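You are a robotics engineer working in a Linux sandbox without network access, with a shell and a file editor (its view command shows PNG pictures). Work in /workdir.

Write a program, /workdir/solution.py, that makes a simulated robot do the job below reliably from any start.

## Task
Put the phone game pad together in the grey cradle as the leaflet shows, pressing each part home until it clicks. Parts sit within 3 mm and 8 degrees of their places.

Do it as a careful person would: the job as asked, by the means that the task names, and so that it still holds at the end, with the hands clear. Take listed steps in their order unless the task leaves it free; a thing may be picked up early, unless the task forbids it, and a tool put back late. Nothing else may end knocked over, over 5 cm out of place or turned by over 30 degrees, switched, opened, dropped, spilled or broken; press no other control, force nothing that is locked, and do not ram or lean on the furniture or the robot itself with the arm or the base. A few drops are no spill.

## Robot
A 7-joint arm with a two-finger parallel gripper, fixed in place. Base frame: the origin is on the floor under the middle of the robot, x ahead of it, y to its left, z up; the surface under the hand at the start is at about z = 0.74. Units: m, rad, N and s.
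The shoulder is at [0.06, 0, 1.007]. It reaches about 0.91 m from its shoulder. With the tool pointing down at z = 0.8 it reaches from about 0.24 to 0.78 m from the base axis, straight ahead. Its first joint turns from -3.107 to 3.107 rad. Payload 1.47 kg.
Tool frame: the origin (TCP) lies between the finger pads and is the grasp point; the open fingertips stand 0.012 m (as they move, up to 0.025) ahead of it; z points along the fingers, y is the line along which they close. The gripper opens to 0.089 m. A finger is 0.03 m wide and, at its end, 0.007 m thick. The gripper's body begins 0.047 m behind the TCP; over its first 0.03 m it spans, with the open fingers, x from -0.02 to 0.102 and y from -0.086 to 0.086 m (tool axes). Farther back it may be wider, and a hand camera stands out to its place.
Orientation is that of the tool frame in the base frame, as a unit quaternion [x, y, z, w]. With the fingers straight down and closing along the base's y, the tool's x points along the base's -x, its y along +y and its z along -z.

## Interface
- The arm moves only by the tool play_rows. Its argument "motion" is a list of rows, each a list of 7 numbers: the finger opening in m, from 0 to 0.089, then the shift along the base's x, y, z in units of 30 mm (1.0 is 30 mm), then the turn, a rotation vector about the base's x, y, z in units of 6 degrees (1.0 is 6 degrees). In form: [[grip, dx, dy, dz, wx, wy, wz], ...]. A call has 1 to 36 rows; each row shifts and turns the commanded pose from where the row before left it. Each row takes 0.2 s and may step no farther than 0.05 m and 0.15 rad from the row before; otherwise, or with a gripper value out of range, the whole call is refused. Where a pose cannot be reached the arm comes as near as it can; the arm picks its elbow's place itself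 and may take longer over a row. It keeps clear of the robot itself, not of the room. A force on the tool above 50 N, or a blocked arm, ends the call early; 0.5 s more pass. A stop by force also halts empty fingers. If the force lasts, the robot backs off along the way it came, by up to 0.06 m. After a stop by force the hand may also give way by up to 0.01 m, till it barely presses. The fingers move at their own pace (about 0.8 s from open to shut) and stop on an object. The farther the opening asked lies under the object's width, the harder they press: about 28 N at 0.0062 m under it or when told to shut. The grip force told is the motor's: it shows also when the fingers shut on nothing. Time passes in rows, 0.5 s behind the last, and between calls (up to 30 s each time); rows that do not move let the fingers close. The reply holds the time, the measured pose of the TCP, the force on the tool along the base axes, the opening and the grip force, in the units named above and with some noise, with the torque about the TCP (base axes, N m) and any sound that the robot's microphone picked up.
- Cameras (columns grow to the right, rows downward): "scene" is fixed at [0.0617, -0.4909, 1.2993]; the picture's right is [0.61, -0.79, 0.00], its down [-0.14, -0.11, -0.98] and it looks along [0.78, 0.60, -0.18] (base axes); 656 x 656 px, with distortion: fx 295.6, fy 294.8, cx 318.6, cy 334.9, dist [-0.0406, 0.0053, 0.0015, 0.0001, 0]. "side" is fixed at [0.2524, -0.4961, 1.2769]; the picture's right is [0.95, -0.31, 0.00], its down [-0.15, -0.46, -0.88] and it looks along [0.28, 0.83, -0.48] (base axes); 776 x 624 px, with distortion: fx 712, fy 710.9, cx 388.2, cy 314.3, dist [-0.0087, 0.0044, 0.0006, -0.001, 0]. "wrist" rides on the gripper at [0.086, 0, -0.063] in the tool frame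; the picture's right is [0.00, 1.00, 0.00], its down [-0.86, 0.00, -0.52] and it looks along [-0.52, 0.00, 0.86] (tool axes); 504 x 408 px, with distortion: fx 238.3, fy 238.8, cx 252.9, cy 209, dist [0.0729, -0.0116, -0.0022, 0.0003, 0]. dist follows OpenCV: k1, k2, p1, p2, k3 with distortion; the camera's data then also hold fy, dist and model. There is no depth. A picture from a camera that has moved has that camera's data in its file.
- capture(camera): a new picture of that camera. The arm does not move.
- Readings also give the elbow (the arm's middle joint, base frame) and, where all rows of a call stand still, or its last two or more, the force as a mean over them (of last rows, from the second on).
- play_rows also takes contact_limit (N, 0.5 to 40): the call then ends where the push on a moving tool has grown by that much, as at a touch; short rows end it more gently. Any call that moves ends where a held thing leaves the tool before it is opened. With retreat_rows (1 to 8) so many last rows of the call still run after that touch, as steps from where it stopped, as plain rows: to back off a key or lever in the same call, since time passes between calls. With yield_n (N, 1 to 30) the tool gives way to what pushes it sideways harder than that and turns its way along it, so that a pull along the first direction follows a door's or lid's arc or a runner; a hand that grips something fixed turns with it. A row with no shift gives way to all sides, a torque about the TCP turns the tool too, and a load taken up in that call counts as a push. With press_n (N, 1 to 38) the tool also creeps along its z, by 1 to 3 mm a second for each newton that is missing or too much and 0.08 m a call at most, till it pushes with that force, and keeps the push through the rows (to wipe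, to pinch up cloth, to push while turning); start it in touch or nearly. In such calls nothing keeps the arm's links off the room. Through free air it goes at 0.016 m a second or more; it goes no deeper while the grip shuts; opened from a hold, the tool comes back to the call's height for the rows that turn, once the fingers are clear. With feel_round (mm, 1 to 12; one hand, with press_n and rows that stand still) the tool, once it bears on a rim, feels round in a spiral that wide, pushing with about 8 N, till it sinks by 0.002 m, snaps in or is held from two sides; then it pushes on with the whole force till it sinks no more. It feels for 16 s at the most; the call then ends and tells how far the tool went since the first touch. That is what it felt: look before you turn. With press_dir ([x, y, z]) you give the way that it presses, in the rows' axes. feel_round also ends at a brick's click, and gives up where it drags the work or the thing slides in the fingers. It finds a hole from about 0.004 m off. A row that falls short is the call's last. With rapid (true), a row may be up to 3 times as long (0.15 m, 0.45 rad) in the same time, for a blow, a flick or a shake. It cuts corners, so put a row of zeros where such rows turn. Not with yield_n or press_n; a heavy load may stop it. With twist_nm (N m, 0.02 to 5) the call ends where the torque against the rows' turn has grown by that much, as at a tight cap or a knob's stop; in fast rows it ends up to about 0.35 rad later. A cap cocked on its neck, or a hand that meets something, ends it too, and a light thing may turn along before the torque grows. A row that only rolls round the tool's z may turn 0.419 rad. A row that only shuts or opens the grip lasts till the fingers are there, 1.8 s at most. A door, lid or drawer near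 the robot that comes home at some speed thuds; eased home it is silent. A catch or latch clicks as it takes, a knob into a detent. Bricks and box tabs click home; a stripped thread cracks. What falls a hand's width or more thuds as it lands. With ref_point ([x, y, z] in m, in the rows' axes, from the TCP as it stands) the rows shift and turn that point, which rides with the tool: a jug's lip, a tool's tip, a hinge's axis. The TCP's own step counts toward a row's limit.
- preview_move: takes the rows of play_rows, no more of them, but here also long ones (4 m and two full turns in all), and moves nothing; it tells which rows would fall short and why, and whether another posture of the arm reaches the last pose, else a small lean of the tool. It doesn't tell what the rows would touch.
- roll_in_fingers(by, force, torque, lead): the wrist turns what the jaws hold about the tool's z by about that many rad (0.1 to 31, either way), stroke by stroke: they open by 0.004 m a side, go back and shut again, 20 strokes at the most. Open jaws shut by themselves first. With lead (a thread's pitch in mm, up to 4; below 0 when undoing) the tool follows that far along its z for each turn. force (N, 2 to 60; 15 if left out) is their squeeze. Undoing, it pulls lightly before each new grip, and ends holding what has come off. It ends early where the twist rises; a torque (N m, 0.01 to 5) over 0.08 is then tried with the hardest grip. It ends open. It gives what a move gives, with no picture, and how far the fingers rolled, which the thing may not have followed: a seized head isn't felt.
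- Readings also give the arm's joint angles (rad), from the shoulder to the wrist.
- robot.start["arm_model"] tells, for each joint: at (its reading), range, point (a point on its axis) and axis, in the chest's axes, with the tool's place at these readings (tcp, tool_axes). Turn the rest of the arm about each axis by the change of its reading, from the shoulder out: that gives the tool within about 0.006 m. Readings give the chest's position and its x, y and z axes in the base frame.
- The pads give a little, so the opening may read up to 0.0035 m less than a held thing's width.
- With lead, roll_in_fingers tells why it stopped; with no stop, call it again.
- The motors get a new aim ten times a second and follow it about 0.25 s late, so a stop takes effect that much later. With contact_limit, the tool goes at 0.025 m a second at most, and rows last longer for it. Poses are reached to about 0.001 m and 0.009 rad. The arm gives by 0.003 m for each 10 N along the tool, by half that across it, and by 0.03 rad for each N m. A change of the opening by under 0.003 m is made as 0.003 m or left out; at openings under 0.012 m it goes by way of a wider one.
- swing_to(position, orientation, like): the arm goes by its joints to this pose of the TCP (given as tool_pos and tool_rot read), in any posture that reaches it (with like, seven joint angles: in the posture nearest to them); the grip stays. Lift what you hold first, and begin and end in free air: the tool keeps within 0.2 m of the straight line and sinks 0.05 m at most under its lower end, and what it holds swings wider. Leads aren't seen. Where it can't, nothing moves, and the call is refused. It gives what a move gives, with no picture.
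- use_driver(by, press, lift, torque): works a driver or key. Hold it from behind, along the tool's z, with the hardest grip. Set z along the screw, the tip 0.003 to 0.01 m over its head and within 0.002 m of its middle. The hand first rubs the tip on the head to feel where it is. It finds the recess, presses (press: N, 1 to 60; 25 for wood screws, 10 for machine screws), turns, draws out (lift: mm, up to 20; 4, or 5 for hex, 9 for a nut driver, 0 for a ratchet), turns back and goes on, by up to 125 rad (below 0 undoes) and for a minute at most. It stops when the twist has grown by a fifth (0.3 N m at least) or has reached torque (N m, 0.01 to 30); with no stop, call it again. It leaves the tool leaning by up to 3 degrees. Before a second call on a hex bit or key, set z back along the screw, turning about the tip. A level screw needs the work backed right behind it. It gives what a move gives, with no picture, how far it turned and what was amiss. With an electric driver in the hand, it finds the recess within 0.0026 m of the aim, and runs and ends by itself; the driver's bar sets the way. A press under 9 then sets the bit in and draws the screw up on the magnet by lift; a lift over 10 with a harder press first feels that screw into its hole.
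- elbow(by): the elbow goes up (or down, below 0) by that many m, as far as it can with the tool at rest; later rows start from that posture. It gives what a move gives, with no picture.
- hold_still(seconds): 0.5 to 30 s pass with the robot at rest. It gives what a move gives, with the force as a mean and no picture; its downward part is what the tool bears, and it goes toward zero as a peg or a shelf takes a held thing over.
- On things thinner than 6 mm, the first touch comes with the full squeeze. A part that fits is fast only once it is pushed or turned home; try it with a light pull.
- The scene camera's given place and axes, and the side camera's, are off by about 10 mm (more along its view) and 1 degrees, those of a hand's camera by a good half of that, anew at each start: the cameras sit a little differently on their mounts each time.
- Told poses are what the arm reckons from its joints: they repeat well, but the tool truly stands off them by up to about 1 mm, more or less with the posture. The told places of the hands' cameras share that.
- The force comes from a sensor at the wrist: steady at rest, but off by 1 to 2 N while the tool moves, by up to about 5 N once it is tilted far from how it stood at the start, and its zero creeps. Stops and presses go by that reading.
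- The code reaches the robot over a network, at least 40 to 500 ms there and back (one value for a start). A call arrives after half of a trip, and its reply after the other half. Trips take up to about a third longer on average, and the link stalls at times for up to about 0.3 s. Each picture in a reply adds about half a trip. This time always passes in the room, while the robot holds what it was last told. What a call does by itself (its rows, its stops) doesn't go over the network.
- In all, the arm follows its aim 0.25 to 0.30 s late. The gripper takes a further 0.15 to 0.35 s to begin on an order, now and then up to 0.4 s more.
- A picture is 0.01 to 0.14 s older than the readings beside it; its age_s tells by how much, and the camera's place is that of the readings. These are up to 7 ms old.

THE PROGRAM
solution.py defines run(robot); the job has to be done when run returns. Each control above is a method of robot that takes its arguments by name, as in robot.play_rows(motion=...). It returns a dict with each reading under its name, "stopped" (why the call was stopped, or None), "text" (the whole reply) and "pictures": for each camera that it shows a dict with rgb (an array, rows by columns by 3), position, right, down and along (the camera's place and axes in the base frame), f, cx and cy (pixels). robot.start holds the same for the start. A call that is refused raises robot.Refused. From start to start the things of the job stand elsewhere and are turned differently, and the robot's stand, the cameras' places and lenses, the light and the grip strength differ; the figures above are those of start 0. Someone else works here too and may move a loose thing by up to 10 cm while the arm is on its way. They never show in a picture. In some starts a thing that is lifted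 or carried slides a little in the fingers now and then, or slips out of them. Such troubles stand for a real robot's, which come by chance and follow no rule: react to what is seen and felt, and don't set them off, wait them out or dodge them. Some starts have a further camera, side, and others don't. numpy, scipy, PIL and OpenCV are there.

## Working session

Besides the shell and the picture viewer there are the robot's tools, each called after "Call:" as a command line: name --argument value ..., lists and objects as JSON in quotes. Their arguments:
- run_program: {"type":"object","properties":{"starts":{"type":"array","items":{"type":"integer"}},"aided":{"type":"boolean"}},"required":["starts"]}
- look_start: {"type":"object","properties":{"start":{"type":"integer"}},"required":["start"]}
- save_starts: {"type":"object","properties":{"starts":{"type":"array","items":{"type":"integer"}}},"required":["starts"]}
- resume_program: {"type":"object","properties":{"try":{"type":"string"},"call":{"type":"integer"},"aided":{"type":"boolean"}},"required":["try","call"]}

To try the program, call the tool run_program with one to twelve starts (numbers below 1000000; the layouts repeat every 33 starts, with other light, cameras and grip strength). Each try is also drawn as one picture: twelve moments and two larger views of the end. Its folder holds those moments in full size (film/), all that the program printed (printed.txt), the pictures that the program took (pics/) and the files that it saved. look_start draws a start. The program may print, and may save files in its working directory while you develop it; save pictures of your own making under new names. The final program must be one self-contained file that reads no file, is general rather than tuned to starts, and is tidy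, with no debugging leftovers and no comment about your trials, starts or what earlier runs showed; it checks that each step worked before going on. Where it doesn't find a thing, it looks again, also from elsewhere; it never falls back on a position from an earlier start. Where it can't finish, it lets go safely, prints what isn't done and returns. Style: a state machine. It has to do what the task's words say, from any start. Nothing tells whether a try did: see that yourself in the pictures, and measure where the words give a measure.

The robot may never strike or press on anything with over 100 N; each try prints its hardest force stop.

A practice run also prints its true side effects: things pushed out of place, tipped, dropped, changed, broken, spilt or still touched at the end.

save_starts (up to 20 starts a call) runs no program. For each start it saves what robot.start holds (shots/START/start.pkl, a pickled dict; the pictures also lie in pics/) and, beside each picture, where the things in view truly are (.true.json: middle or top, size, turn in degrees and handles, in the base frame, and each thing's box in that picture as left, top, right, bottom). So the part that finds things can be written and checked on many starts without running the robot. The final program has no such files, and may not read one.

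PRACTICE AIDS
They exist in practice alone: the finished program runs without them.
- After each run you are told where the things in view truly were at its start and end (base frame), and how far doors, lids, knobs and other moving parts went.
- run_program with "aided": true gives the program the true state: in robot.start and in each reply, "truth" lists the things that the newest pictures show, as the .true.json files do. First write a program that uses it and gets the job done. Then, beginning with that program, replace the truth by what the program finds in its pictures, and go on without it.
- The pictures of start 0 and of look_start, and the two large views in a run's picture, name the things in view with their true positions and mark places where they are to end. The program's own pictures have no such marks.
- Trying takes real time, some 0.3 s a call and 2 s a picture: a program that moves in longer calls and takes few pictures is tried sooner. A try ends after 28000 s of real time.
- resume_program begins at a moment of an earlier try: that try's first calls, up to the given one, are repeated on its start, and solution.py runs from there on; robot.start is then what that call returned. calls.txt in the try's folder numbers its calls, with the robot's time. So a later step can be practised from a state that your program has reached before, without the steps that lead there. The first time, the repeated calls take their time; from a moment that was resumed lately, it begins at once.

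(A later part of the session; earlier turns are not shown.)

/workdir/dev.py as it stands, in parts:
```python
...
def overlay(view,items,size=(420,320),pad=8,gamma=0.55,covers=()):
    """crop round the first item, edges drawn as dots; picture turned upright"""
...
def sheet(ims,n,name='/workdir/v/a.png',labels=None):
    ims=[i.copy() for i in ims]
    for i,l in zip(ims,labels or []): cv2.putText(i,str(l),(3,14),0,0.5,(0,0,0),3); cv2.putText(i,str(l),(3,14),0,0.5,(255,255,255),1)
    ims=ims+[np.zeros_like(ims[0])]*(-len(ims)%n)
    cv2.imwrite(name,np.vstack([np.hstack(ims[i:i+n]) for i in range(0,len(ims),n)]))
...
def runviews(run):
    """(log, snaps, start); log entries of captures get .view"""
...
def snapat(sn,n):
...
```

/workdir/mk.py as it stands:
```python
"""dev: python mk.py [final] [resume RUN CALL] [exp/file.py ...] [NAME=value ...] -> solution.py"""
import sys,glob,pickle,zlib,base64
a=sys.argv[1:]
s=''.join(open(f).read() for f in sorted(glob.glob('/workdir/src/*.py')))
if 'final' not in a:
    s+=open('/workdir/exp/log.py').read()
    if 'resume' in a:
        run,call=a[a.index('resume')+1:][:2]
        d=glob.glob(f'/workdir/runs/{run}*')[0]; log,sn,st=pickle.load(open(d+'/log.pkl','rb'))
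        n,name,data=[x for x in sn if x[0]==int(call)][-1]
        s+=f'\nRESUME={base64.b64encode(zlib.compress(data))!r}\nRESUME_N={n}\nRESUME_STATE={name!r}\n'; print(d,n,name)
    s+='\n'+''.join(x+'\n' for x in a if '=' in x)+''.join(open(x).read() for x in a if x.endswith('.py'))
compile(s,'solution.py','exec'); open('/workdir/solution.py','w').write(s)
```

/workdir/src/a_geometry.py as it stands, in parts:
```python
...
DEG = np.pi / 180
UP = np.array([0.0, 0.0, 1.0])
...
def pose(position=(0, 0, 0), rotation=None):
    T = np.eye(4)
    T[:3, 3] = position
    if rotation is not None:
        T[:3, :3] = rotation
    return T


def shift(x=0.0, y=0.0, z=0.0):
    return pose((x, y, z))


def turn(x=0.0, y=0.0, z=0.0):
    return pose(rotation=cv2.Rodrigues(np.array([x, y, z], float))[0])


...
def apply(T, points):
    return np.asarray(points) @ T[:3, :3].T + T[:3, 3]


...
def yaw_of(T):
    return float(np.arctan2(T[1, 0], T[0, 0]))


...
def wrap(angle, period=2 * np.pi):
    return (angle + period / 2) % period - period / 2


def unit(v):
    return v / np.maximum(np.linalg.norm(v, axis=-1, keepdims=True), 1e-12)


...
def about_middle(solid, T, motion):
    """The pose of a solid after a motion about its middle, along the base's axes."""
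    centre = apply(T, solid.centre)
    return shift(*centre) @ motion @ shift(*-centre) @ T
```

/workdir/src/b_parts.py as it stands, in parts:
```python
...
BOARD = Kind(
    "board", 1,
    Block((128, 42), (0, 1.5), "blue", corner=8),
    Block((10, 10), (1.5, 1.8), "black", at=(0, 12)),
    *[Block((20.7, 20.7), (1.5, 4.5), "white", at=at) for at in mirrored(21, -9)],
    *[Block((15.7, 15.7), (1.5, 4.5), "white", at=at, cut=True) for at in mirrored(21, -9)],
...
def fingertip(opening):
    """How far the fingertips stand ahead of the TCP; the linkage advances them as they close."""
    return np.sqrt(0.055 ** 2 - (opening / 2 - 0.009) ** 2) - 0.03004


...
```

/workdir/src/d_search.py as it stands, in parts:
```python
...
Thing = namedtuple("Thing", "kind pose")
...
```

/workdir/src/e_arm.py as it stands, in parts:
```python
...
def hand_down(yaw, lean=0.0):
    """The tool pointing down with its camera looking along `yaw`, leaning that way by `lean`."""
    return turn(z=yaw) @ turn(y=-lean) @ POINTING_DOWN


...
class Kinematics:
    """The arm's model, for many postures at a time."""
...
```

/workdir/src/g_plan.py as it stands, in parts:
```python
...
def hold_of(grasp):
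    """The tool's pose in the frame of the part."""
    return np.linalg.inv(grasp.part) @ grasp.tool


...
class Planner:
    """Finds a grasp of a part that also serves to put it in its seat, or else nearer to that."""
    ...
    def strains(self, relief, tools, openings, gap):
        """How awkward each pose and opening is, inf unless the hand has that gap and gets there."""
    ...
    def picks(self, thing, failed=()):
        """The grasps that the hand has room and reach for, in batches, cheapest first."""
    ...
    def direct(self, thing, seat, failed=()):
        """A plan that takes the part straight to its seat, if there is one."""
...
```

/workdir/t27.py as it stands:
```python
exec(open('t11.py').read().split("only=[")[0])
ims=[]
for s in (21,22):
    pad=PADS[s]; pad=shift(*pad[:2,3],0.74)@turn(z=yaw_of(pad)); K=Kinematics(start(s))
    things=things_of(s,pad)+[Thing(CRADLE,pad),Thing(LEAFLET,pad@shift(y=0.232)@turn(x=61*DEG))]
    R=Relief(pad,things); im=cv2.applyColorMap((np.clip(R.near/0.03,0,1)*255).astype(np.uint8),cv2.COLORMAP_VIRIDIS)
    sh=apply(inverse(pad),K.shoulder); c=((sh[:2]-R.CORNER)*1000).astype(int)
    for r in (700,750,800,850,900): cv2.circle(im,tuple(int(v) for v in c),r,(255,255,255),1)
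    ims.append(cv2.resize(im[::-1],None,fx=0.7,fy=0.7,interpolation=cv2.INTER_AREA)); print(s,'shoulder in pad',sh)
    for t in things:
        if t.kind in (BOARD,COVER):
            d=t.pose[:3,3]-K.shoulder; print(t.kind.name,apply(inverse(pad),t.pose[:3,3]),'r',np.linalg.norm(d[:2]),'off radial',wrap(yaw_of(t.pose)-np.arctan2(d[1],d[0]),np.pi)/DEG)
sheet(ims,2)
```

View /workdir/v/a.png

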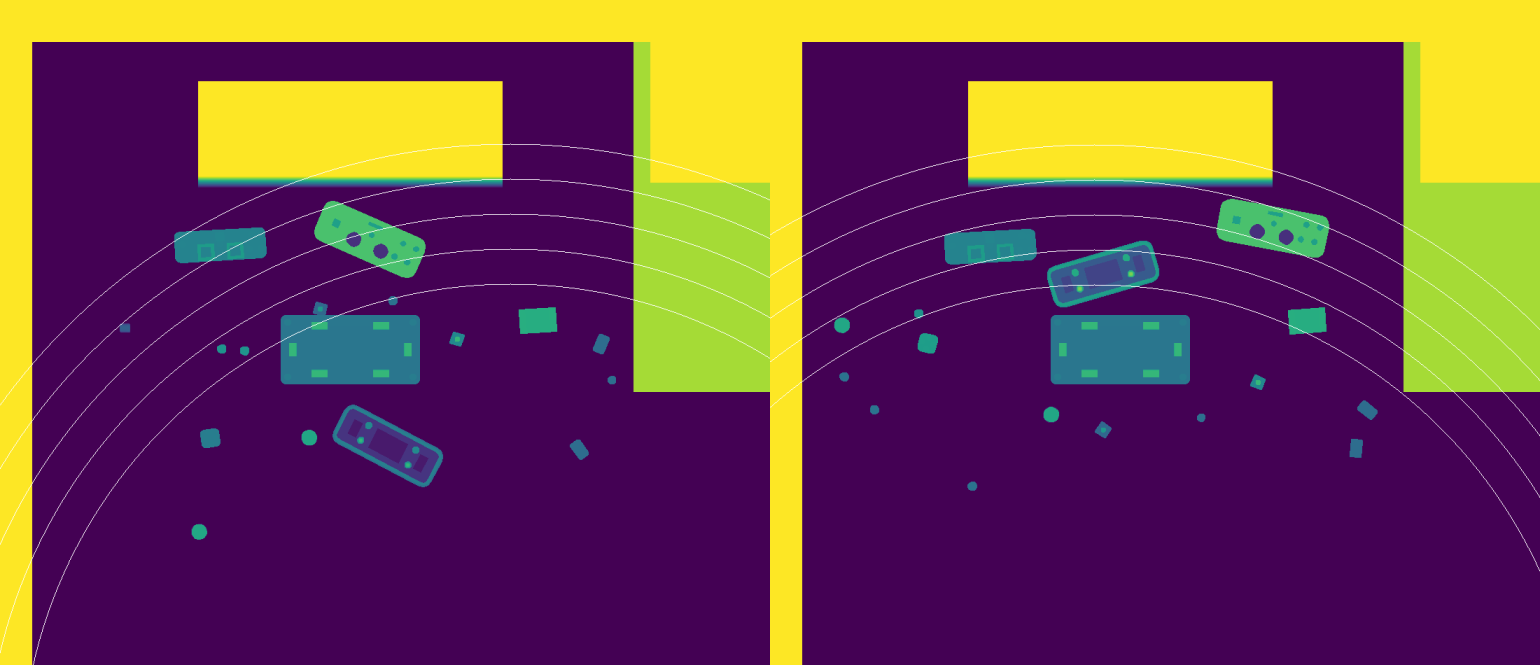

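```bash
cd /workdir && cat > t21.py <<'E'
import os,sys; os.environ['OMP_NUM_THREADS']='1'
exec(open('/workdir/data.py').read())
log,sn,st=runviews('020_start87'); J=snapat(sn,177); K=Kinematics(st); P=Planner(K,J.pad,J.others)
def desc(p):
    if p is None: return '-----'
    g=p.grasp; H=hold_of(g); T2=p.goal@H; tip=apply(H,(0,0,fingertip(g.width)))*1000
    return f"a{g.askew/DEG:.0f} l{g.lean/DEG:.0f} x{tip[0]:.0f}"
rad=unit((J.part.pose[:3,3]-K.shoulder)*(1,1,0)); print('off radial',wrap(yaw_of(J.part.pose)-np.arctan2(rad[1],rad[0]),np.pi)/DEG)
for pull in (0,0.01):
    row=[]
    for yaw in (0,-5,-10,-15,-25):
        T=shift(*-rad*pull)@about_middle(BOARD.solid,J.part.pose,turn(z=yaw*DEG)); th=Thing(BOARD,T)
        b=next(P.picks(th),None)
        row.append(f"{yaw}: {0 if b is None else len(b)} {desc(P.direct(th,J.seat_pose))}")
    print(pull,' | '.join(row))
# reach of the low fingertip corner against lean and azimuth off radial
for lean in (0,-12,-25,-33,-45,-57,-62):
    row=[]
    for off in (0,20,33,45,60,90):
        rs=np.arange(0.70,0.98,0.005); az=np.arctan2(rad[1],rad[0])
        T=[shift(*(K.shoulder*(1,1,0)+rad*r+UP*0.748))@hand_down(az+np.pi+off*DEG,lean*DEG)@shift(x=-0.015*(lean<0),z=-fingertip(0.042)) for r in rs]
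        s=K.strains(T); row.append(f'{rs[s<np.inf].max():.3f}' if (s<np.inf).any() else '-')
    print(lean,row)
V=[e['view'] for e in log if 'view' in e and e['n']<=177][-2:]
sheet([overlay(v,[(BOARD.solid,J.part.pose)],size=(700,450),pad=30) for v in V],2)
E
python t21.py
```

```text
off radial 64.22197220966935
0 0: 0 ----- | -5: 8 a-31 l-57 x14 | -10: 40 a-22 l-57 x19 | -15: 80 a-31 l-45 x7 | -25: 6 a0 l-57 x28
0.01 0: 12 a-31 l-62 x2 | -5: 55 a-31 l-45 x16 | -10: 90 a-22 l-62 x-7 | -15: 9 a-22 l-45 x7 | -25: 15 a0 l-45 x43
0 ['0.715', '0.715', '0.715', '0.715', '0.715', '0.715']
-12 ['0.785', '0.775', '0.765', '0.755', '0.740', '0.710']
-25 ['0.830', '0.825', '0.810', '0.790', '0.760', '-']
-33 ['0.855', '0.845', '0.825', '0.810', '0.775', '-']
-45 ['0.875', '0.870', '0.845', '0.825', '0.785', '-']
-57 ['0.870', '0.870', '0.855', '0.825', '0.780', '-']
-62 ['-', '0.870', '0.855', '0.835', '0.780', '-']
```

View /workdir/v/a.png

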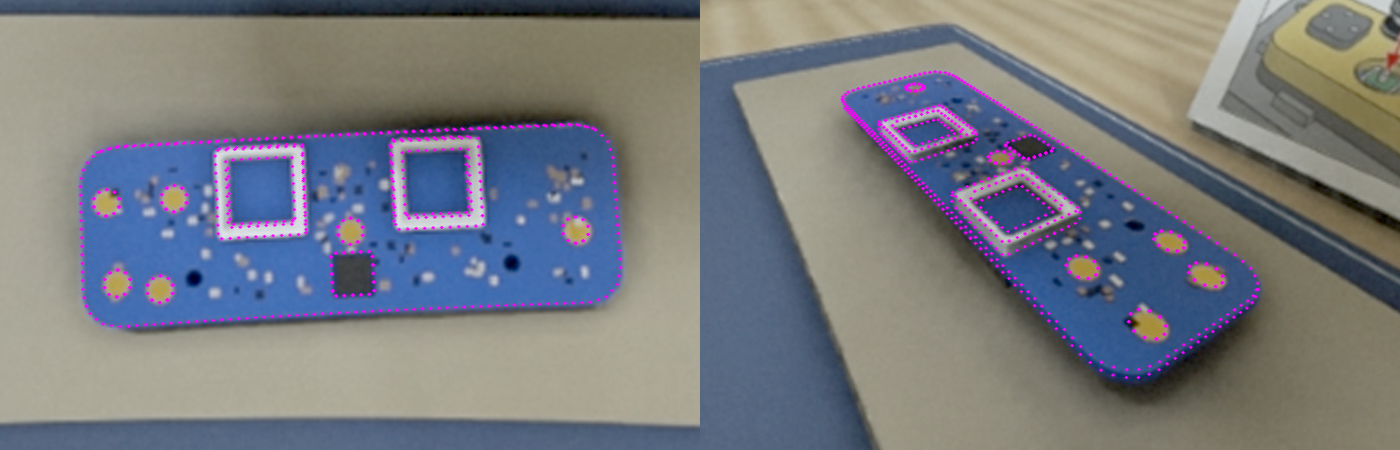

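```bash
cd /workdir && python mk.py MOST_SETBACKS=5
```

```text
(no output)
```

Call:
run_program --starts '[68,99,100,103,104,105,106,107,108,130]' --aided true

```text
start 68: the program ran to its end; ended at 3435 s after 1702 calls; force stops 0; side effects: none; picture: runs/021_start68/film.png
truly, at the start (base frame, m): pad shell middle [0.712, 0.123, 0.754], turned -93.0 degrees; pouch cell middle [0.59, -0.148, 0.756], turned -86.0 degrees; rumble motor middle [0.418, -0.15, 0.745], turned 34.0 degrees; rumble motor middle [0.406, 0.165, 0.745], turned 48.0 degrees; pad circuit board middle [0.714, 0.298, 0.754], turned -88.0 degrees; stick module middle [0.485, 0.039, 0.748], turned 67.0 degrees; stick module middle [0.63, 0.069, 0.748], turned -135.0 degrees; pad cover middle [0.731, -0.125, 0.753], turned 89.0 degrees; steering key middle [0.593, 0.312, 0.75], turned -61.0 degrees; red button middle [0.487, 0.208, 0.744], turned -134.0 degrees; orange button middle [0.526, 0.4, 0.75], turned -115.0 degrees; teal button middle [0.565, 0.474, 0.746], turned -7.0 degrees; purple button middle [0.46, 0.126, 0.746], turned 38.0 degrees; white button middle [0.466, 0.195, 0.746], turned -69.0 degrees; thumb cap middle [0.418, 0.26, 0.749], turned -162.0 degrees; thumb cap middle [0.409, 0.448, 0.749], turned -92.0 degrees
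truly, at the end (base frame, m): pad shell middle [0.55, 0.12, 0.762], turned -90.0 degrees; pouch cell middle [0.55, 0.12, 0.758], turned 90.0 degrees; rumble motor middle [0.55, 0.067, 0.76], turned 90.0 degrees; rumble motor middle [0.55, 0.173, 0.76], turned -90.0 degrees; pad circuit board middle [0.55, 0.12, 0.769], turned -91.0 degrees; stick module middle [0.54, 0.099, 0.777], turned -1.0 degrees; stick module middle [0.541, 0.141, 0.777], turned -90.0 degrees; pad cover middle [0.55, 0.12, 0.773], turned -90.0 degrees; steering key middle [0.593, 0.312, 0.75], turned -61.0 degrees; red button middle [0.392, 0.461, 0.745], turned 19.0 degrees; orange button middle [0.526, 0.4, 0.75], turned -115.0 degrees; teal button middle [0.565, 0.474, 0.746], turned -7.0 degrees; purple button middle [0.46, 0.126, 0.746], turned 38.0 degrees; white button middle [0.466, 0.195, 0.746], turned -69.0 degrees; thumb cap middle [0.418, 0.26, 0.749], turned -162.0 degrees; thumb cap middle [0.41, 0.448, 0.749], turned -93.0 degrees
carry (red button): stopped in row 13: the held thing left the tool; the commanded pose is now the measured one
carry (red button): stopped in row 13: the held thing left the tool; the commanded pose is now the measured one
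carry (red button): stopped in row 11: the held thing left the tool; the commanded pose is now the measured one
carry (red button): stopped in row 12: the held thing left the tool; the commanded pose is now the measured one
locate (red button): it is not where it was expected
pick (red button): the fingers did not close on it
Not done: red button, steering key, orange button, teal button, white button, purple button, thumb cap, thumb cap, phone clip
calls 1702 t 3435 cpu 815 MB 597

start 99: the program ran to its end; ended at 1145 s after 543 calls; force stops 0; side effects: none; picture: runs/021_start99/film.png
truly, at the start (base frame, m): pad shell middle [0.678, 0.286, 0.754], turned 87.0 degrees; pouch cell middle [0.59, 0.052, 0.756], turned -86.0 degrees; rumble motor middle [0.425, 0.212, 0.745], turned -9.0 degrees; rumble motor middle [0.426, 0.04, 0.745], turned -25.0 degrees; pad circuit board middle [0.711, 0.525, 0.754], turned -88.0 degrees; stick module middle [0.452, 0.361, 0.748], turned 13.0 degrees; stick module middle [0.349, 0.145, 0.748], turned -126.0 degrees; pad cover middle [0.694, 0.048, 0.753], turned -113.0 degrees; steering key middle [0.447, 0.599, 0.746], turned 159.0 degrees; red button middle [0.473, -0.02, 0.745], turned 127.0 degrees; orange button middle [0.561, 0.689, 0.746], turned 7.0 degrees; teal button middle [0.611, 0.402, 0.746], turned 5.0 degrees; purple button middle [0.408, 0.587, 0.746], turned 55.0 degrees; white button middle [0.39, 0.259, 0.746], turned -93.0 degrees; thumb cap middle [0.613, 0.642, 0.749], turned 27.0 degrees; thumb cap middle [0.405, 0.484, 0.749], turned 47.0 degrees
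truly, at the end (base frame, m): pad shell middle [0.549, 0.32, 0.762], turned -90.0 degrees; pouch cell middle [0.549, 0.32, 0.758], turned -90.0 degrees; rumble motor middle [0.549, 0.373, 0.76], turned -90.0 degrees; rumble motor middle [0.549, 0.267, 0.76], turned 89.0 degrees; pad circuit board middle [0.549, 0.32, 0.769], turned -91.0 degrees; stick module middle [0.541, 0.341, 0.777], turned -1.0 degrees; stick module middle [0.54, 0.299, 0.777], turned -91.0 degrees; pad cover middle [0.549, 0.32, 0.773], turned -90.0 degrees; steering key middle [0.551, 0.374, 0.784], turned 180.0 degrees; red button middle [0.556, 0.32, 0.783], turned 66.0 degrees; orange button middle [0.564, 0.274, 0.783], turned -54.0 degrees; teal button middle [0.564, 0.254, 0.783], turned -85.0 degrees; purple button middle [0.542, 0.258, 0.783], turned -20.0 degrees; white button middle [0.542, 0.278, 0.783], turned -78.0 degrees; thumb cap middle [0.613, 0.642, 0.749], turned 27.0 degrees; thumb cap middle [0.541, 0.341, 0.788], turned -13.0 degrees
carry (cover): stopped in row 5: the held thing left the tool; the commanded pose is now the measured one
pick (thumb cap): it has moved
pick (thumb cap): it has moved
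pick (thumb cap): it has moved
pick (thumb cap): it has moved
pick (thumb cap): it has moved
pick (thumb cap): it has moved
Not done: thumb cap, phone clip
calls 543 t 1145 cpu 226 MB 403

start 100: the program ran to its end; ended at 1202 s after 528 calls; force stops 0; side effects: none; picture: runs/021_start100/film.png
truly, at the start (base frame, m): pad shell middle [0.222, -0.655, 0.754], turned 18.0 degrees; pouch cell middle [0.002, -0.54, 0.756], turned -176.0 degrees; rumble motor middle [-0.065, -0.336, 0.745], turned 18.0 degrees; rumble motor middle [0.259, -0.561, 0.745], turned 6.0 degrees; pad circuit board middle [0.455, -0.65, 0.754], turned -177.0 degrees; stick module middle [0.186, -0.561, 0.748], turned -94.0 degrees; stick module middle [0.4, -0.487, 0.751], turned 28.0 degrees; pad cover middle [0.001, -0.642, 0.753], turned -10.0 degrees; steering key middle [0.423, -0.339, 0.746], turned 52.0 degrees; red button middle [0.232, -0.375, 0.745], turned 121.0 degrees; orange button middle [0.485, -0.36, 0.746], turned -122.0 degrees; teal button middle [0.342, -0.571, 0.746], turned 29.0 degrees; purple button middle [0.351, -0.431, 0.746], turned -74.0 degrees; white button middle [0.181, -0.434, 0.746], turned -174.0 degrees; thumb cap middle [0.411, -0.398, 0.749], turned -10.0 degrees; thumb cap middle [0.316, -0.377, 0.749], turned -95.0 degrees
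truly, at the end (base frame, m): pad shell middle [0.27, -0.5, 0.762], turned 180.0 degrees; pouch cell middle [0.27, -0.5, 0.758], turned 0.0 degrees; rumble motor middle [0.217, -0.5, 0.76], turned 180.0 degrees; rumble motor middle [0.323, -0.5, 0.76], turned 180.0 degrees; pad circuit board middle [0.27, -0.5, 0.769], turned -180.0 degrees; stick module middle [0.249, -0.491, 0.777], turned 0.0 degrees; stick module middle [0.291, -0.491, 0.777], turned -92.0 degrees; pad cover middle [0.27, -0.5, 0.773], turned 180.0 degrees; steering key middle [0.324, -0.502, 0.784], turned 0.0 degrees; red button middle [0.27, -0.507, 0.783], turned 105.0 degrees; orange button middle [0.224, -0.514, 0.783], turned 177.0 degrees; teal button middle [0.204, -0.514, 0.783], turned -32.0 degrees; purple button middle [0.208, -0.492, 0.783], turned -90.0 degrees; white button middle [0.228, -0.492, 0.783], turned -174.0 degrees; thumb cap middle [0.291, -0.491, 0.788], turned -56.0 degrees; thumb cap middle [0.249, -0.491, 0.788], turned -125.0 degrees
The game pad is put together.
calls 528 t 1202 cpu 175 MB 364

start 103: the program ran to its end; ended at 442 s after 149 calls; force stops 0; side effects: none; picture: runs/021_start103/film.png
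truly, at the start (base frame, m): pad shell middle [0.714, 0.239, 0.754], turned 79.0 degrees; pouch cell middle [0.621, -0.026, 0.756], turned -89.0 degrees; rumble motor middle [0.455, 0.255, 0.745], turned -20.0 degrees; rumble motor middle [0.468, -0.06, 0.745], turned 169.0 degrees; pad circuit board middle [0.741, 0.441, 0.754], turned -84.0 degrees; stick module middle [0.502, 0.243, 0.748], turned -3.0 degrees; stick module middle [0.605, 0.082, 0.752], turned 66.0 degrees; pad cover middle [0.75, -0.05, 0.753], turned 81.0 degrees; steering key middle [0.491, 0.328, 0.746], turned -109.0 degrees; red button middle [0.542, 0.25, 0.745], turned 31.0 degrees; orange button middle [0.397, 0.474, 0.746], turned -48.0 degrees; teal button middle [0.538, 0.293, 0.746], turned -26.0 degrees; white button middle [0.505, 0.163, 0.746], turned 94.0 degrees; thumb cap middle [0.651, 0.598, 0.749], turned 142.0 degrees; thumb cap middle [0.391, 0.382, 0.749], turned -114.0 degrees; phone clip middle [0.496, 0.066, 0.751], turned 34.0 degrees
truly, at the end (base frame, m): pad shell middle [0.714, 0.239, 0.754], turned 79.0 degrees; pouch cell middle [0.621, -0.026, 0.756], turned -89.0 degrees; rumble motor middle [0.455, 0.255, 0.745], turned -20.0 degrees; rumble motor middle [0.468, -0.06, 0.745], turned 169.0 degrees; pad circuit board middle [0.741, 0.441, 0.754], turned -84.0 degrees; stick module middle [0.502, 0.243, 0.748], turned -3.0 degrees; stick module middle [0.605, 0.082, 0.752], turned 66.0 degrees; pad cover middle [0.75, -0.05, 0.753], turned 81.0 degrees; steering key middle [0.491, 0.328, 0.746], turned -109.0 degrees; red button middle [0.542, 0.25, 0.745], turned 31.0 degrees; orange button middle [0.397, 0.474, 0.746], turned -48.0 degrees; teal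 button middle [0.538, 0.293, 0.746], turned -26.0 degrees; purple button middle [0.648, 0.323, 0.746], turned 131.0 degrees; white button middle [0.505, 0.163, 0.746], turned 94.0 degrees; thumb cap middle [0.651, 0.598, 0.749], turned 142.0 degrees; thumb cap middle [0.391, 0.382, 0.749], turned -114.0 degrees
calibrate (shell): the views of the cradle disagree
calibrate (shell): the views of the cradle disagree
calibrate (shell): the cradle was not found
calibrate (shell): the views of the cradle disagree
calibrate (shell): the views of the cradle disagree
calibrate (shell): the cradle was not found
Not done: shell, motor, motor, cell, board, stick module, stick module, cover, red button, steering key, orange button, teal button, white button, purple button, thumb cap, thumb cap, phone clip
calls 149 t 442 cpu 79 MB 183

start 104: the program ran to its end; ended at 1085 s after 547 calls; force stops 0; side effects: none; picture: runs/021_start104/film.png
truly, at the start (base frame, m): pad shell middle [0.703, 0.072, 0.754], turned -90.0 degrees; pouch cell middle [0.59, -0.248, 0.756], turned -86.0 degrees; rumble motor middle [0.586, -0.339, 0.745], turned 42.0 degrees; rumble motor middle [0.396, -0.291, 0.745], turned -47.0 degrees; pad circuit board middle [0.697, 0.247, 0.754], turned -85.0 degrees; stick module middle [0.36, -0.016, 0.748], turned 0.0 degrees; stick module middle [0.564, 0.141, 0.751], turned 147.0 degrees; pad cover middle [0.709, -0.115, 0.753], turned -86.0 degrees; steering key middle [0.456, 0.137, 0.746], turned 38.0 degrees; red button middle [0.468, 0.014, 0.745], turned 122.0 degrees; orange button middle [0.388, 0.058, 0.746], turned 97.0 degrees; teal button middle [0.434, 0.078, 0.746], turned -90.0 degrees; purple button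 middle [0.473, -0.026, 0.746], turned 32.0 degrees; white button middle [0.397, 0.301, 0.746], turned -38.0 degrees; thumb cap middle [0.616, 0.115, 0.749], turned 64.0 degrees; thumb cap middle [0.595, 0.389, 0.749], turned 150.0 degrees
truly, at the end (base frame, m): pad shell middle [0.55, 0.02, 0.762], turned -90.0 degrees; pouch cell middle [0.55, 0.02, 0.758], turned -90.0 degrees; rumble motor middle [0.55, 0.073, 0.76], turned -90.0 degrees; rumble motor middle [0.55, -0.033, 0.76], turned 90.0 degrees; pad circuit board middle [0.55, 0.02, 0.769], turned -90.0 degrees; stick module middle [0.541, 0.041, 0.777], turned 180.0 degrees; stick module middle [0.541, -0.001, 0.777], turned 178.0 degrees; pad cover middle [0.55, 0.02, 0.773], turned -90.0 degrees; steering key middle [0.552, 0.074, 0.784], turned 90.0 degrees; red button middle [0.557, 0.02, 0.783], turned -178.0 degrees; orange button middle [0.564, -0.026, 0.783], turned -98.0 degrees; teal button middle [0.563, -0.046, 0.783], turned 75.0 degrees; purple button middle [0.541, -0.042, 0.783], turned 92.0 degrees; white button middle [0.542, -0.022, 0.783], turned -12.0 degrees; thumb cap middle [0.541, -0.001, 0.788], turned 124.0 degrees; thumb cap middle [0.541, 0.041, 0.788], turned 29.0 degrees
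pick (motor): it has moved
locate (motor): it is not where it was expected
The game pad is put together.
calls 547 t 1084 cpu 197 MB 382

start 105: the program ran to its end; ended at 12958 s after 4274 calls; force stops 0; side effects: none; picture: runs/021_start105/film.png
truly, at the start (base frame, m): pad shell middle [0.743, 0.268, 0.754], turned 58.0 degrees; pouch cell middle [0.64, 0.002, 0.756], turned -86.0 degrees; rumble motor middle [0.487, 0.062, 0.745], turned 153.0 degrees; rumble motor middle [0.399, -0.045, 0.745], turned 174.0 degrees; pad circuit board middle [0.758, 0.43, 0.754], turned -87.0 degrees; stick module middle [0.466, 0.381, 0.748], turned 28.0 degrees; stick module middle [0.555, -0.098, 0.748], turned -38.0 degrees; pad cover middle [0.758, -0.004, 0.753], turned -89.0 degrees; steering key middle [0.57, 0.661, 0.746], turned -31.0 degrees; red button middle [0.55, 0.074, 0.749], turned -15.0 degrees; orange button middle [0.396, 0.574, 0.746], turned -131.0 degrees; teal button middle [0.507, 0.21, 0.746], turned -127.0 degrees; purple button middle [0.541, 0.225, 0.746], turned -145.0 degrees; white button middle [0.442, 0.437, 0.746], turned 68.0 degrees; thumb cap middle [0.409, 0.476, 0.749], turned -3.0 degrees; thumb cap middle [0.524, 0.175, 0.749], turned -119.0 degrees
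truly, at the end (base frame, m): pad shell middle [0.599, 0.27, 0.762], turned -90.0 degrees; pouch cell middle [0.599, 0.27, 0.758], turned -90.0 degrees; rumble motor middle [0.599, 0.323, 0.76], turned 90.0 degrees; rumble motor middle [0.6, 0.217, 0.76], turned -89.0 degrees; pad circuit board middle [0.599, 0.27, 0.769], turned -91.0 degrees; stick module middle [0.591, 0.291, 0.777], turned -1.0 degrees; stick module middle [0.59, 0.249, 0.777], turned -91.0 degrees; pad cover middle [0.599, 0.27, 0.773], turned -90.0 degrees; steering key middle [0.602, 0.324, 0.784], turned 0.0 degrees; red button middle [0.607, 0.27, 0.783], turned 60.0 degrees; orange button middle [0.612, 0.223, 0.783], turned -145.0 degrees; teal button middle [0.613, 0.204, 0.783], turned 173.0 degrees; purple button middle [0.591, 0.208, 0.783], turned -57.0 degrees; white button middle [0.591, 0.228, 0.783], turned -6.0 degrees; thumb cap middle [0.59, 0.249, 0.788], turned -75.0 degrees; thumb cap middle [0.591, 0.291, 0.788], turned -164.0 degrees
carry (orange button): stopped in row 8: the held thing left the tool; the commanded pose is now the measured one
carry (phone clip): stopped in row 5: the held thing left the tool; the commanded pose is now the measured one
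carry (phone clip): stopped in row 10: the held thing left the tool; the commanded pose is now the measured one
seat (phone clip): it slipped out of the fingers
locate (phone clip): there is no way to take it
locate (phone clip): there is no way to take it
locate (phone clip): there is no way to take it
Not done: phone clip
calls 4274 t 12958 cpu 14942 MB 1067

start 106: the program did not end by itself; ended at 16087 s after 5030 calls; force stops 0; side effects: none; picture: runs/021_start106/film.png
truly, at the start (base frame, m): pad shell middle [0.751, 0.142, 0.754], turned -91.0 degrees; pouch cell middle [0.64, -0.098, 0.756], turned -86.0 degrees; rumble motor middle [0.419, -0.081, 0.745], turned 66.0 degrees; rumble motor middle [0.682, -0.041, 0.747], turned -5.0 degrees; pad circuit board middle [0.749, 0.317, 0.754], turned -86.0 degrees; stick module middle [0.436, 0.123, 0.748], turned 48.0 degrees; stick module middle [0.511, 0.074, 0.748], turned 71.0 degrees; pad cover middle [0.753, -0.046, 0.753], turned -87.0 degrees; steering key middle [0.47, 0.474, 0.746], turned -132.0 degrees; red button middle [0.411, -0.169, 0.745], turned -145.0 degrees; orange button middle [0.429, 0.347, 0.746], turned -10.0 degrees; teal button middle [0.503, 0.139, 0.746], turned -59.0 degrees; purple button middle [0.5, 0.218, 0.746], turned -63.0 degrees; white button middle [0.639, 0.424, 0.75], turned -164.0 degrees; thumb cap middle [0.5, 0.553, 0.749], turned -160.0 degrees; thumb cap middle [0.619, 0.278, 0.749], turned 108.0 degrees
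truly, at the end (base frame, m): pad shell middle [0.6, 0.17, 0.762], turned -90.0 degrees; pouch cell middle [0.6, 0.17, 0.758], turned 90.0 degrees; rumble motor middle [0.6, 0.223, 0.76], turned -90.0 degrees; rumble motor middle [0.6, 0.117, 0.76], turned -90.0 degrees; pad circuit board middle [0.6, 0.17, 0.769], turned -91.0 degrees; stick module middle [0.59, 0.149, 0.777], turned 89.0 degrees; stick module middle [0.591, 0.191, 0.777], turned 89.0 degrees; pad cover middle [0.6, 0.17, 0.773], turned -90.0 degrees; steering key middle [0.602, 0.224, 0.784], turned -180.0 degrees; red button middle [0.607, 0.17, 0.783], turned -84.0 degrees; orange button middle [0.614, 0.124, 0.783], turned -9.0 degrees; teal button middle [0.614, 0.104, 0.783], turned -28.0 degrees; purple button middle [0.592, 0.108, 0.783], turned -48.0 degrees; white button middle [0.592, 0.128, 0.783], turned -118.0 degrees; thumb cap middle [0.591, 0.191, 0.788], turned -100.0 degrees; thumb cap middle [0.59, 0.149, 0.788], turned -72.0 degrees

start 107: the program ran to its end; ended at 669 s after 259 calls; force stops 0; side effects: none; picture: runs/021_start107/film.png
truly, at the start (base frame, m): pad shell middle [0.387, 0.29, 0.75], turned -61.0 degrees; pouch cell middle [0.59, 0.002, 0.756], turned -86.0 degrees; rumble motor middle [0.599, 0.392, 0.747], turned 1.0 degrees; rumble motor middle [0.368, 0.167, 0.745], turned -67.0 degrees; pad circuit board middle [0.693, 0.472, 0.754], turned -86.0 degrees; stick module middle [0.486, 0.217, 0.748], turned -163.0 degrees; stick module middle [0.453, 0.117, 0.748], turned -169.0 degrees; pad cover middle [0.717, -0.002, 0.753], turned 103.0 degrees; steering key middle [0.55, 0.59, 0.748], turned -175.0 degrees;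 red button middle [0.418, 0.18, 0.745], turned 10.0 degrees; orange button middle [0.473, 0.294, 0.746], turned 61.0 degrees; teal button middle [0.317, 0.441, 0.746], turned 49.0 degrees; purple button middle [0.615, 0.311, 0.746], turned 74.0 degrees; white button middle [0.331, 0.576, 0.746], turned 122.0 degrees; thumb cap middle [0.38, 0.449, 0.749], turned -65.0 degrees; thumb cap middle [0.56, 0.45, 0.753], turned 39.0 degrees
truly, at the end (base frame, m): pad shell middle [0.55, 0.27, 0.762], turned -90.0 degrees; pouch cell middle [0.59, 0.002, 0.756], turned -86.0 degrees; rumble motor middle [0.599, 0.392, 0.747], turned 1.0 degrees; rumble motor middle [0.368, 0.167, 0.745], turned -67.0 degrees; pad circuit board middle [0.693, 0.472, 0.754], turned -86.0 degrees; stick module middle [0.486, 0.217, 0.748], turned -163.0 degrees; stick module middle [0.453, 0.117, 0.748], turned -169.0 degrees; pad cover middle [0.717, -0.002, 0.753], turned 103.0 degrees; steering key middle [0.55, 0.59, 0.748], turned -175.0 degrees; red button middle [0.418, 0.18, 0.745], turned 10.0 degrees; orange button middle [0.473, 0.294, 0.746], turned 61.0 degrees; teal button middle [0.317, 0.441, 0.746], turned 49.0 degrees; purple button middle [0.615, 0.311, 0.746], turned 74.0 degrees; white button middle [0.331, 0.576, 0.746], turned 122.0 degrees; thumb cap middle [0.38, 0.449, 0.749], turned -65.0 degrees; thumb cap middle [0.56, 0.45, 0.753], turned 39.0 degrees
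inspect (shell): it is not where it was expected
locate (shell): it is not where it was expected
locate (shell): it is not where it was expected
locate (shell): it is not where it was expected
locate (shell): it is not where it was expected
pick (shell): it has moved
Not done: shell, motor, motor, cell, board, stick module, stick module, cover, red button, steering key, orange button, teal button, white button, purple button, thumb cap, thumb cap, phone clip
calls 259 t 668 cpu 386 MB 423

start 108: the program ran to its end; ended at 683 s after 291 calls; force stops 0; side effects: none; picture: runs/021_start108/film.png
truly, at the start (base frame, m): pad shell middle [0.7, 0.33, 0.754], turned -92.0 degrees; pouch cell middle [0.59, 0.052, 0.756], turned -86.0 degrees; rumble motor middle [0.451, 0.373, 0.745], turned 111.0 degrees; rumble motor middle [0.459, 0.095, 0.745], turned 46.0 degrees; pad circuit board middle [0.7, 0.505, 0.754], turned -87.0 degrees; stick module middle [0.616, 0.252, 0.748], turned 100.0 degrees; stick module middle [0.557, 0.163, 0.752], turned -137.0 degrees; pad cover middle [0.67, 0.08, 0.752], turned -86.0 degrees; steering key middle [0.612, 0.397, 0.746], turned 159.0 degrees; red button middle [0.496, -0.018, 0.745], turned -58.0 degrees; orange button middle [0.343, 0.461, 0.746], turned 29.0 degrees; teal button middle [0.405, 0.379, 0.746], turned -101.0 degrees; purple button middle [0.583, 0.561, 0.75], turned -111.0 degrees; white button middle [0.482, 0.606, 0.745], turned 86.0 degrees; thumb cap middle [0.55, 0.694, 0.749], turned -104.0 degrees; thumb cap middle [0.499, 0.501, 0.753], turned 10.0 degrees
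truly, at the end (base frame, m): pad shell middle [0.611, 0.319, 0.764], turned -106.0 degrees; pouch cell middle [0.611, 0.319, 0.761], turned -106.0 degrees; rumble motor middle [0.596, 0.268, 0.766], turned 74.0 degrees; rumble motor middle [0.625, 0.37, 0.759], turned -105.0 degrees; pad circuit board middle [0.7, 0.505, 0.754], turned -87.0 degrees; stick module middle [0.624, 0.249, 0.748], turned 103.0 degrees; stick module middle [0.557, 0.163, 0.752], turned -137.0 degrees; pad cover middle [0.67, 0.08, 0.752], turned -86.0 degrees; steering key middle [0.611, 0.396, 0.747], turned 164.0 degrees; red button middle [0.496, -0.018, 0.745], turned -58.0 degrees; orange button middle [0.343, 0.461, 0.746], turned 29.0 degrees; teal button middle [0.405, 0.379, 0.746], turned -101.0 degrees; purple button middle [0.583, 0.561, 0.75], turned -111.0 degrees; white button middle [0.482, 0.606, 0.745], turned 86.0 degrees; thumb cap middle [0.55, 0.694, 0.749], turned -104.0 degrees; thumb cap middle [0.499, 0.501, 0.753], turned 10.0 degrees
locate (motor): it is not where it was expected
inspect (cell): it is not where it was expected
locate (cell): it is not where it was expected
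pick (cell): the fingers met something
pick (cell): the fingers met something
locate (cell): there is no way to take it
pick (cell): the fingers met something
Not done: cell, board, stick module, stick module, cover, red button, steering key, orange button, teal button, white button, purple button, thumb cap, thumb cap, phone clip
calls 291 t 683 cpu 243 MB 416

start 130: the program ran to its end; ended at 698 s after 297 calls; force stops 0; side effects: none; picture: runs/021_start130/film.png
truly, at the start (base frame, m): pad shell middle [0.711, 0.076, 0.754], turned -71.0 degrees; pouch cell middle [0.59, -0.148, 0.756], turned -86.0 degrees; rumble motor middle [0.463, 0.047, 0.745], turned 150.0 degrees; rumble motor middle [0.465, 0.273, 0.748], turned -173.0 degrees; pad circuit board middle [0.7, 0.305, 0.754], turned -87.0 degrees; stick module middle [0.362, -0.176, 0.748], turned 8.0 degrees; stick module middle [0.782, -0.123, 0.748], turned 21.0 degrees; pad cover middle [0.692, -0.096, 0.753], turned 88.0 degrees; steering key middle [0.511, 0.4, 0.75], turned -155.0 degrees; red button middle [0.335, 0.06, 0.745], turned 0.0 degrees; orange button middle [0.542, 0.23, 0.746], turned 85.0 degrees; teal button middle [0.411, 0.343, 0.745], turned 76.0 degrees; purple button middle [0.637, 0.463, 0.746], turned -152.0 degrees; white button middle [0.615, 0.527, 0.746], turned -45.0 degrees; thumb cap middle [0.366, 0.364, 0.749], turned -146.0 degrees; thumb cap middle [0.617, 0.067, 0.749], turned -86.0 degrees
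truly, at the end (base frame, m): pad shell middle [0.554, 0.12, 0.766], turned -91.0 degrees; pouch cell middle [0.554, 0.12, 0.762], turned -91.0 degrees; rumble motor middle [0.553, 0.067, 0.764], turned -91.0 degrees; rumble motor middle [0.555, 0.173, 0.764], turned 89.0 degrees; pad circuit board middle [0.552, 0.12, 0.774], turned -91.0 degrees; stick module middle [0.362, -0.176, 0.748], turned 8.0 degrees; stick module middle [0.782, -0.123, 0.748], turned 21.0 degrees; pad cover middle [0.692, -0.096, 0.753], turned 88.0 degrees; steering key middle [0.511, 0.4, 0.75], turned -155.0 degrees; red button middle [0.335, 0.06, 0.745], turned 0.0 degrees; orange button middle [0.542, 0.23, 0.746], turned 85.0 degrees; teal button middle [0.411, 0.343, 0.745], turned 76.0 degrees; purple button middle [0.637, 0.463, 0.746], turned -152.0 degrees; white button middle [0.615, 0.527, 0.746], turned -45.0 degrees; thumb cap middle [0.366, 0.364, 0.749], turned -146.0 degrees; thumb cap middle [0.617, 0.067, 0.749], turned -86.0 degrees
inspect (motor): it does not lie in its seat
inspect (motor): it does not lie in its seat
inspect (board): it does not lie in its seat
pick (board): the fingers met something
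pick (board): the fingers met something
pick (board): the fingers met something
pick (board): the fingers met something
locate (board): there is no way to take it
Not done: board, stick module, stick module, cover, red button, steering key, orange button, teal button, white button, purple button, thumb cap, thumb cap, phone clip
calls 297 t 698 cpu 128 MB 366
```

```bash
cd /workdir; ls -la runs/021*/log.pkl runs/021*/trace.txt; du -sh runs; df -h /workdir | tail -1; grep -c . runs/021_start106/calls.txt; tail -5 runs/021_start106/calls.txt
```

```text
-rw-r--r-- 1 agent agent  68168980 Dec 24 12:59 runs/021_start100/log.pkl
-rw-r--r-- 1 agent agent     34062 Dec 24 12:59 runs/021_start100/trace.txt
-rw-r--r-- 1 agent agent  30623420 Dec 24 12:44 runs/021_start103/log.pkl
-rw-r--r-- 1 agent agent      1222 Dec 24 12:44 runs/021_start103/trace.txt
-rw-r--r-- 1 agent agent  72519792 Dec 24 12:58 runs/021_start104/log.pkl
-rw-r--r-- 1 agent agent     33151 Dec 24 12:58 runs/021_start104/trace.txt
-rw-r--r-- 1 agent agent 573370460 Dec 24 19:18 runs/021_start105/log.pkl
-rw-r--r-- 1 agent agent    238150 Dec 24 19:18 runs/021_start105/trace.txt
-rw-r--r-- 1 agent agent  63871614 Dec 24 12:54 runs/021_start107/log.pkl
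-rw-r--r-- 1 agent agent     13092 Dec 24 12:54 runs/021_start107/trace.txt
-rw-r--r-- 1 agent agent  60373469 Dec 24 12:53 runs/021_start108/log.pkl
-rw-r--r-- 1 agent agent     15997 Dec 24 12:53 runs/021_start108/trace.txt
-rw-r--r-- 1 agent agent  47516432 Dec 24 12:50 runs/021_start130/log.pkl
-rw-r--r-- 1 agent agent     16735 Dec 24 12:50 runs/021_start130/trace.txt
-rw-r--r-- 1 agent agent 246379448 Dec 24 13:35 runs/021_start68/log.pkl
-rw-r--r-- 1 agent agent     92645 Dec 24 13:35 runs/021_start68/trace.txt
-rw-r--r-- 1 agent agent  79972121 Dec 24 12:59 runs/021_start99/log.pkl
-rw-r--r-- 1 agent agent     33062 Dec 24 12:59 runs/021_start99/trace.txt
4.9G	runs
/dev/vda        252G  7.3G   74G   9% /
5030
5026 16081.3 s play_rows
5027 16081.5 s capture
5028 16084.4 s play_rows
5029 16086.8 s play_rows
5030 16087.0 s capture
```

```bash
cd /workdir; cat tr.sh; grep -n -v "find \|fit \|refine" runs/021_start68/trace.txt | sed -n '/LOCATE 8/,$p' | cut -c1-190 | head -60
```

```text
#!/bin/bash
# compact trace: tr.sh RUN [from] [to]
cat /workdir/runs/$1*/trace.txt | awk -v a=${2:-0} -v b=${3:-99999} '{n=substr($1,2)+0; if(n>=a&&n<=b)print}' | grep -v "clip holder\|{}  F\|'contact_limit': 8}  F [^]]*] w [0-9.]* *$\|'contact_limit': 4}  F [^]]*] w [0-9.]* *$\|{} \[.*w [0-9.]* *$" | sed "s/stopped in row \([0-9]*\): lim was asked.*the r[ow]*/LIM/; s/ t[0-9]*\]/]/; s/{'press_n': /p/; s/, 'yield_n': [0-9.]*}//; s/{'contact_limit': \([0-9]\)}/c\1/; s/, 'feel_round': /feel/; s/\['\([a-z ]*\)'\]/\1/; s/  */ /g; s/\[ /[/g" | awk '/^\[[0-9]*\] [A-Z]/{printf "\n%s",$0;next}{sub(/^\[[0-9]*\]/,"");printf " |%s",$0}' | sed 's/ w [0-9.]* */ /g' | cut -c1-${W:-420}; echo
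244:[282 t548] LOCATE 8 red button
247:[287 t556]   at [-84.5 -59.1   4.5] y-39.8 t90.0 plan BENCH [-360.  -245.5    4.5] y-180.0 t90.0 w9/17 l-45>-45 [15.6 10.2  5.5] cpu10
248:[287 t556] PICK 8 red button
250:[292 t574]     {}  F [ 0.3  0.1 -0.2] w 0.0168  
251:[293 t575]     {'contact_limit': 8}  F [ 0.7  0.2 -0.3] w 0.0168  
252:[294 t577]     {'contact_limit': 4}  F [ 0.8  0.1 -0.3] w 0.0168  
253:[295 t578]     {}  F [ 0.6 -0.2 -0.5] w 0.0112  
254:[295 t578] CARRY 8 red button
255:[296 t582]     {}  F [ 0.4 -0.1 -0.2] w 0.0 stopped in row 13: the held thing left the tool; the commanded pose is 
256:[296 t582]   !! Setback('stopped in row 13: the held thing left the tool; the commanded pose is now the measured one')
257:[296 t582] RECOVER 8 red button
258:[296 t582] SURVEY 8 red button
268:[322 t622] LOCATE 8 red button
271:[326 t642]   at [-187.  -117.7    4.5] y26.6 t90.0 plan BENCH [-330.  -215.5    4.5] y180.0 t90.0 w9/17 l0>0 [-0.  -0.4  5.5] cpu11
272:[326 t642] PICK 8 red button
274:[330 t660]     {}  F [ 0.8 -0.1 -0.6] w 0.0172  
275:[331 t661]     {'contact_limit': 8}  F [ 0.5  0.3 -0.5] w 0.0172  
276:[332 t662]     {'contact_limit': 4}  F [ 0.4  0.  -0.3] w 0.0172  
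277:[333 t664]     {}  F [ 0.4  0.  -0.5] w 0.0108  
278:[333 t664] CARRY 8 red button
281:[337 t671] SET_DOWN 8 red button
282:[338 t674]     {'contact_limit': 2}  F [ 0.4 -0.1 -0.2] w 0.0108 stopped in row 10: lim was asked; the commanded pose now lies on the r 
283:[339 t675]     {}  F [ 0.6  0.  -0.7] w 0.0192  
284:[340 t676]     {}  F [ 0.6  0.2 -0.6] w 0.0192  
285:[340 t676] LOCATE 8 red button
288:[344 t683]   at [-330.3 -203.5    4.5] y1.7 t90.0 plan BENCH [-330.  -215.5    4.5] y180.0 t90.0 w9/17 l0>0 [-0.  -0.4  5.5] cpu9
289:[344 t683] PICK 8 red button
291:[348 t699]     {}  F [ 0.3  0.5 -0.6] w 0.0168  
292:[349 t701]     {'contact_limit': 8}  F [ 0.2  0.2 -0.6] w 0.0168  
293:[350 t702]     {'contact_limit': 4}  F [ 0.5  0.1 -0.9] w 0.0168  
294:[351 t704]     {}  F [ 0.5  0.1 -0.7] w 0.0112  
295:[351 t704] CARRY 8 red button
296:[353 t710]     {}  F [ 0.1  0.1 -0.6] w 0.0 stopped in row 13: the held thing left the tool; the commanded pose is 
297:[353 t710]   !! Setback('stopped in row 13: the held thing left the tool; the commanded pose is now the measured one')
298:[353 t710] RECOVER 8 red button
299:[353 t710] SURVEY 8 red button
309:[378 t747] LOCATE 8 red button
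312:[382 t767]   at [-337.7 -247.1    4.5] y-6.1 t90.0 plan BENCH [-330.  -215.5    4.5] y180.0 t90.0 w9/17 l0>0 [-0.  -0.4  5.5] cpu9
313:[382 t767] PICK 8 red button
315:[385 t782]     {}  F [ 0.2  0.  -0.4] w 0.0172  
316:[386 t783]     {'contact_limit': 8}  F [ 0.4 -0.3 -0.5] w 0.0172  
317:[387 t784]     {'contact_limit': 4}  F [ 0.1 -0.2 -0. ] w 0.0172  
318:[388 t785]     {}  F [ 0.3 -0.2 -0.1] w 0.0112  
319:[388 t785] CARRY 8 red button
322:[392 t793] SET_DOWN 8 red button
323:[393 t796]     {'contact_limit': 2}  F [ 0.3 -0.2  0.1] w 0.0112 stopped in row 9: lim was asked; the commanded pose now lies on the ro 
324:[394 t797]     {}  F [ 0.1 -0.1 -0.2] w 0.0192  
325:[395 t798]     {}  F [ 0.3  0.2 -0.5] w 0.0192  
326:[395 t798] LOCATE 8 red button
329:[400 t806]   at [-330.3 -204.5    4.5] y-0.7 t90.0 plan BENCH [-330.  -204.5    4.5] y0.0 t90.0 w9/17 l0>0 [-0.  -0.4  5.5] cpu9
330:[400 t806] PICK 8 red button
332:[404 t821]     {}  F [ 0.6 -0.1 -0.4] w 0.0168  
333:[405 t822]     {'contact_limit': 8}  F [ 0.3 -0.2 -0.4] w 0.0168  
334:[406 t824]     {'contact_limit': 4}  F [ 0.4  0.  -0.1] w 0.0168  
335:[407 t825]     {}  F [ 0.5 -0.1 -0.2] w 0.0108  
336:[407 t825] CARRY 8 red button
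339:[410 t827] SET_DOWN 8 red button
340:[411 t830]     {'contact_limit': 2}  F [ 0.7 -0.2  0.1] w 0.0108 stopped in row 10: lim was asked; the commanded pose now lies on the r 
341:[412 t832]     {}  F [ 0.5 -0.2 -0.3] w 0.0192  
342:[413 t833]     {}  F [ 0.6 -0.3 -0.6] w 0.0192  
```

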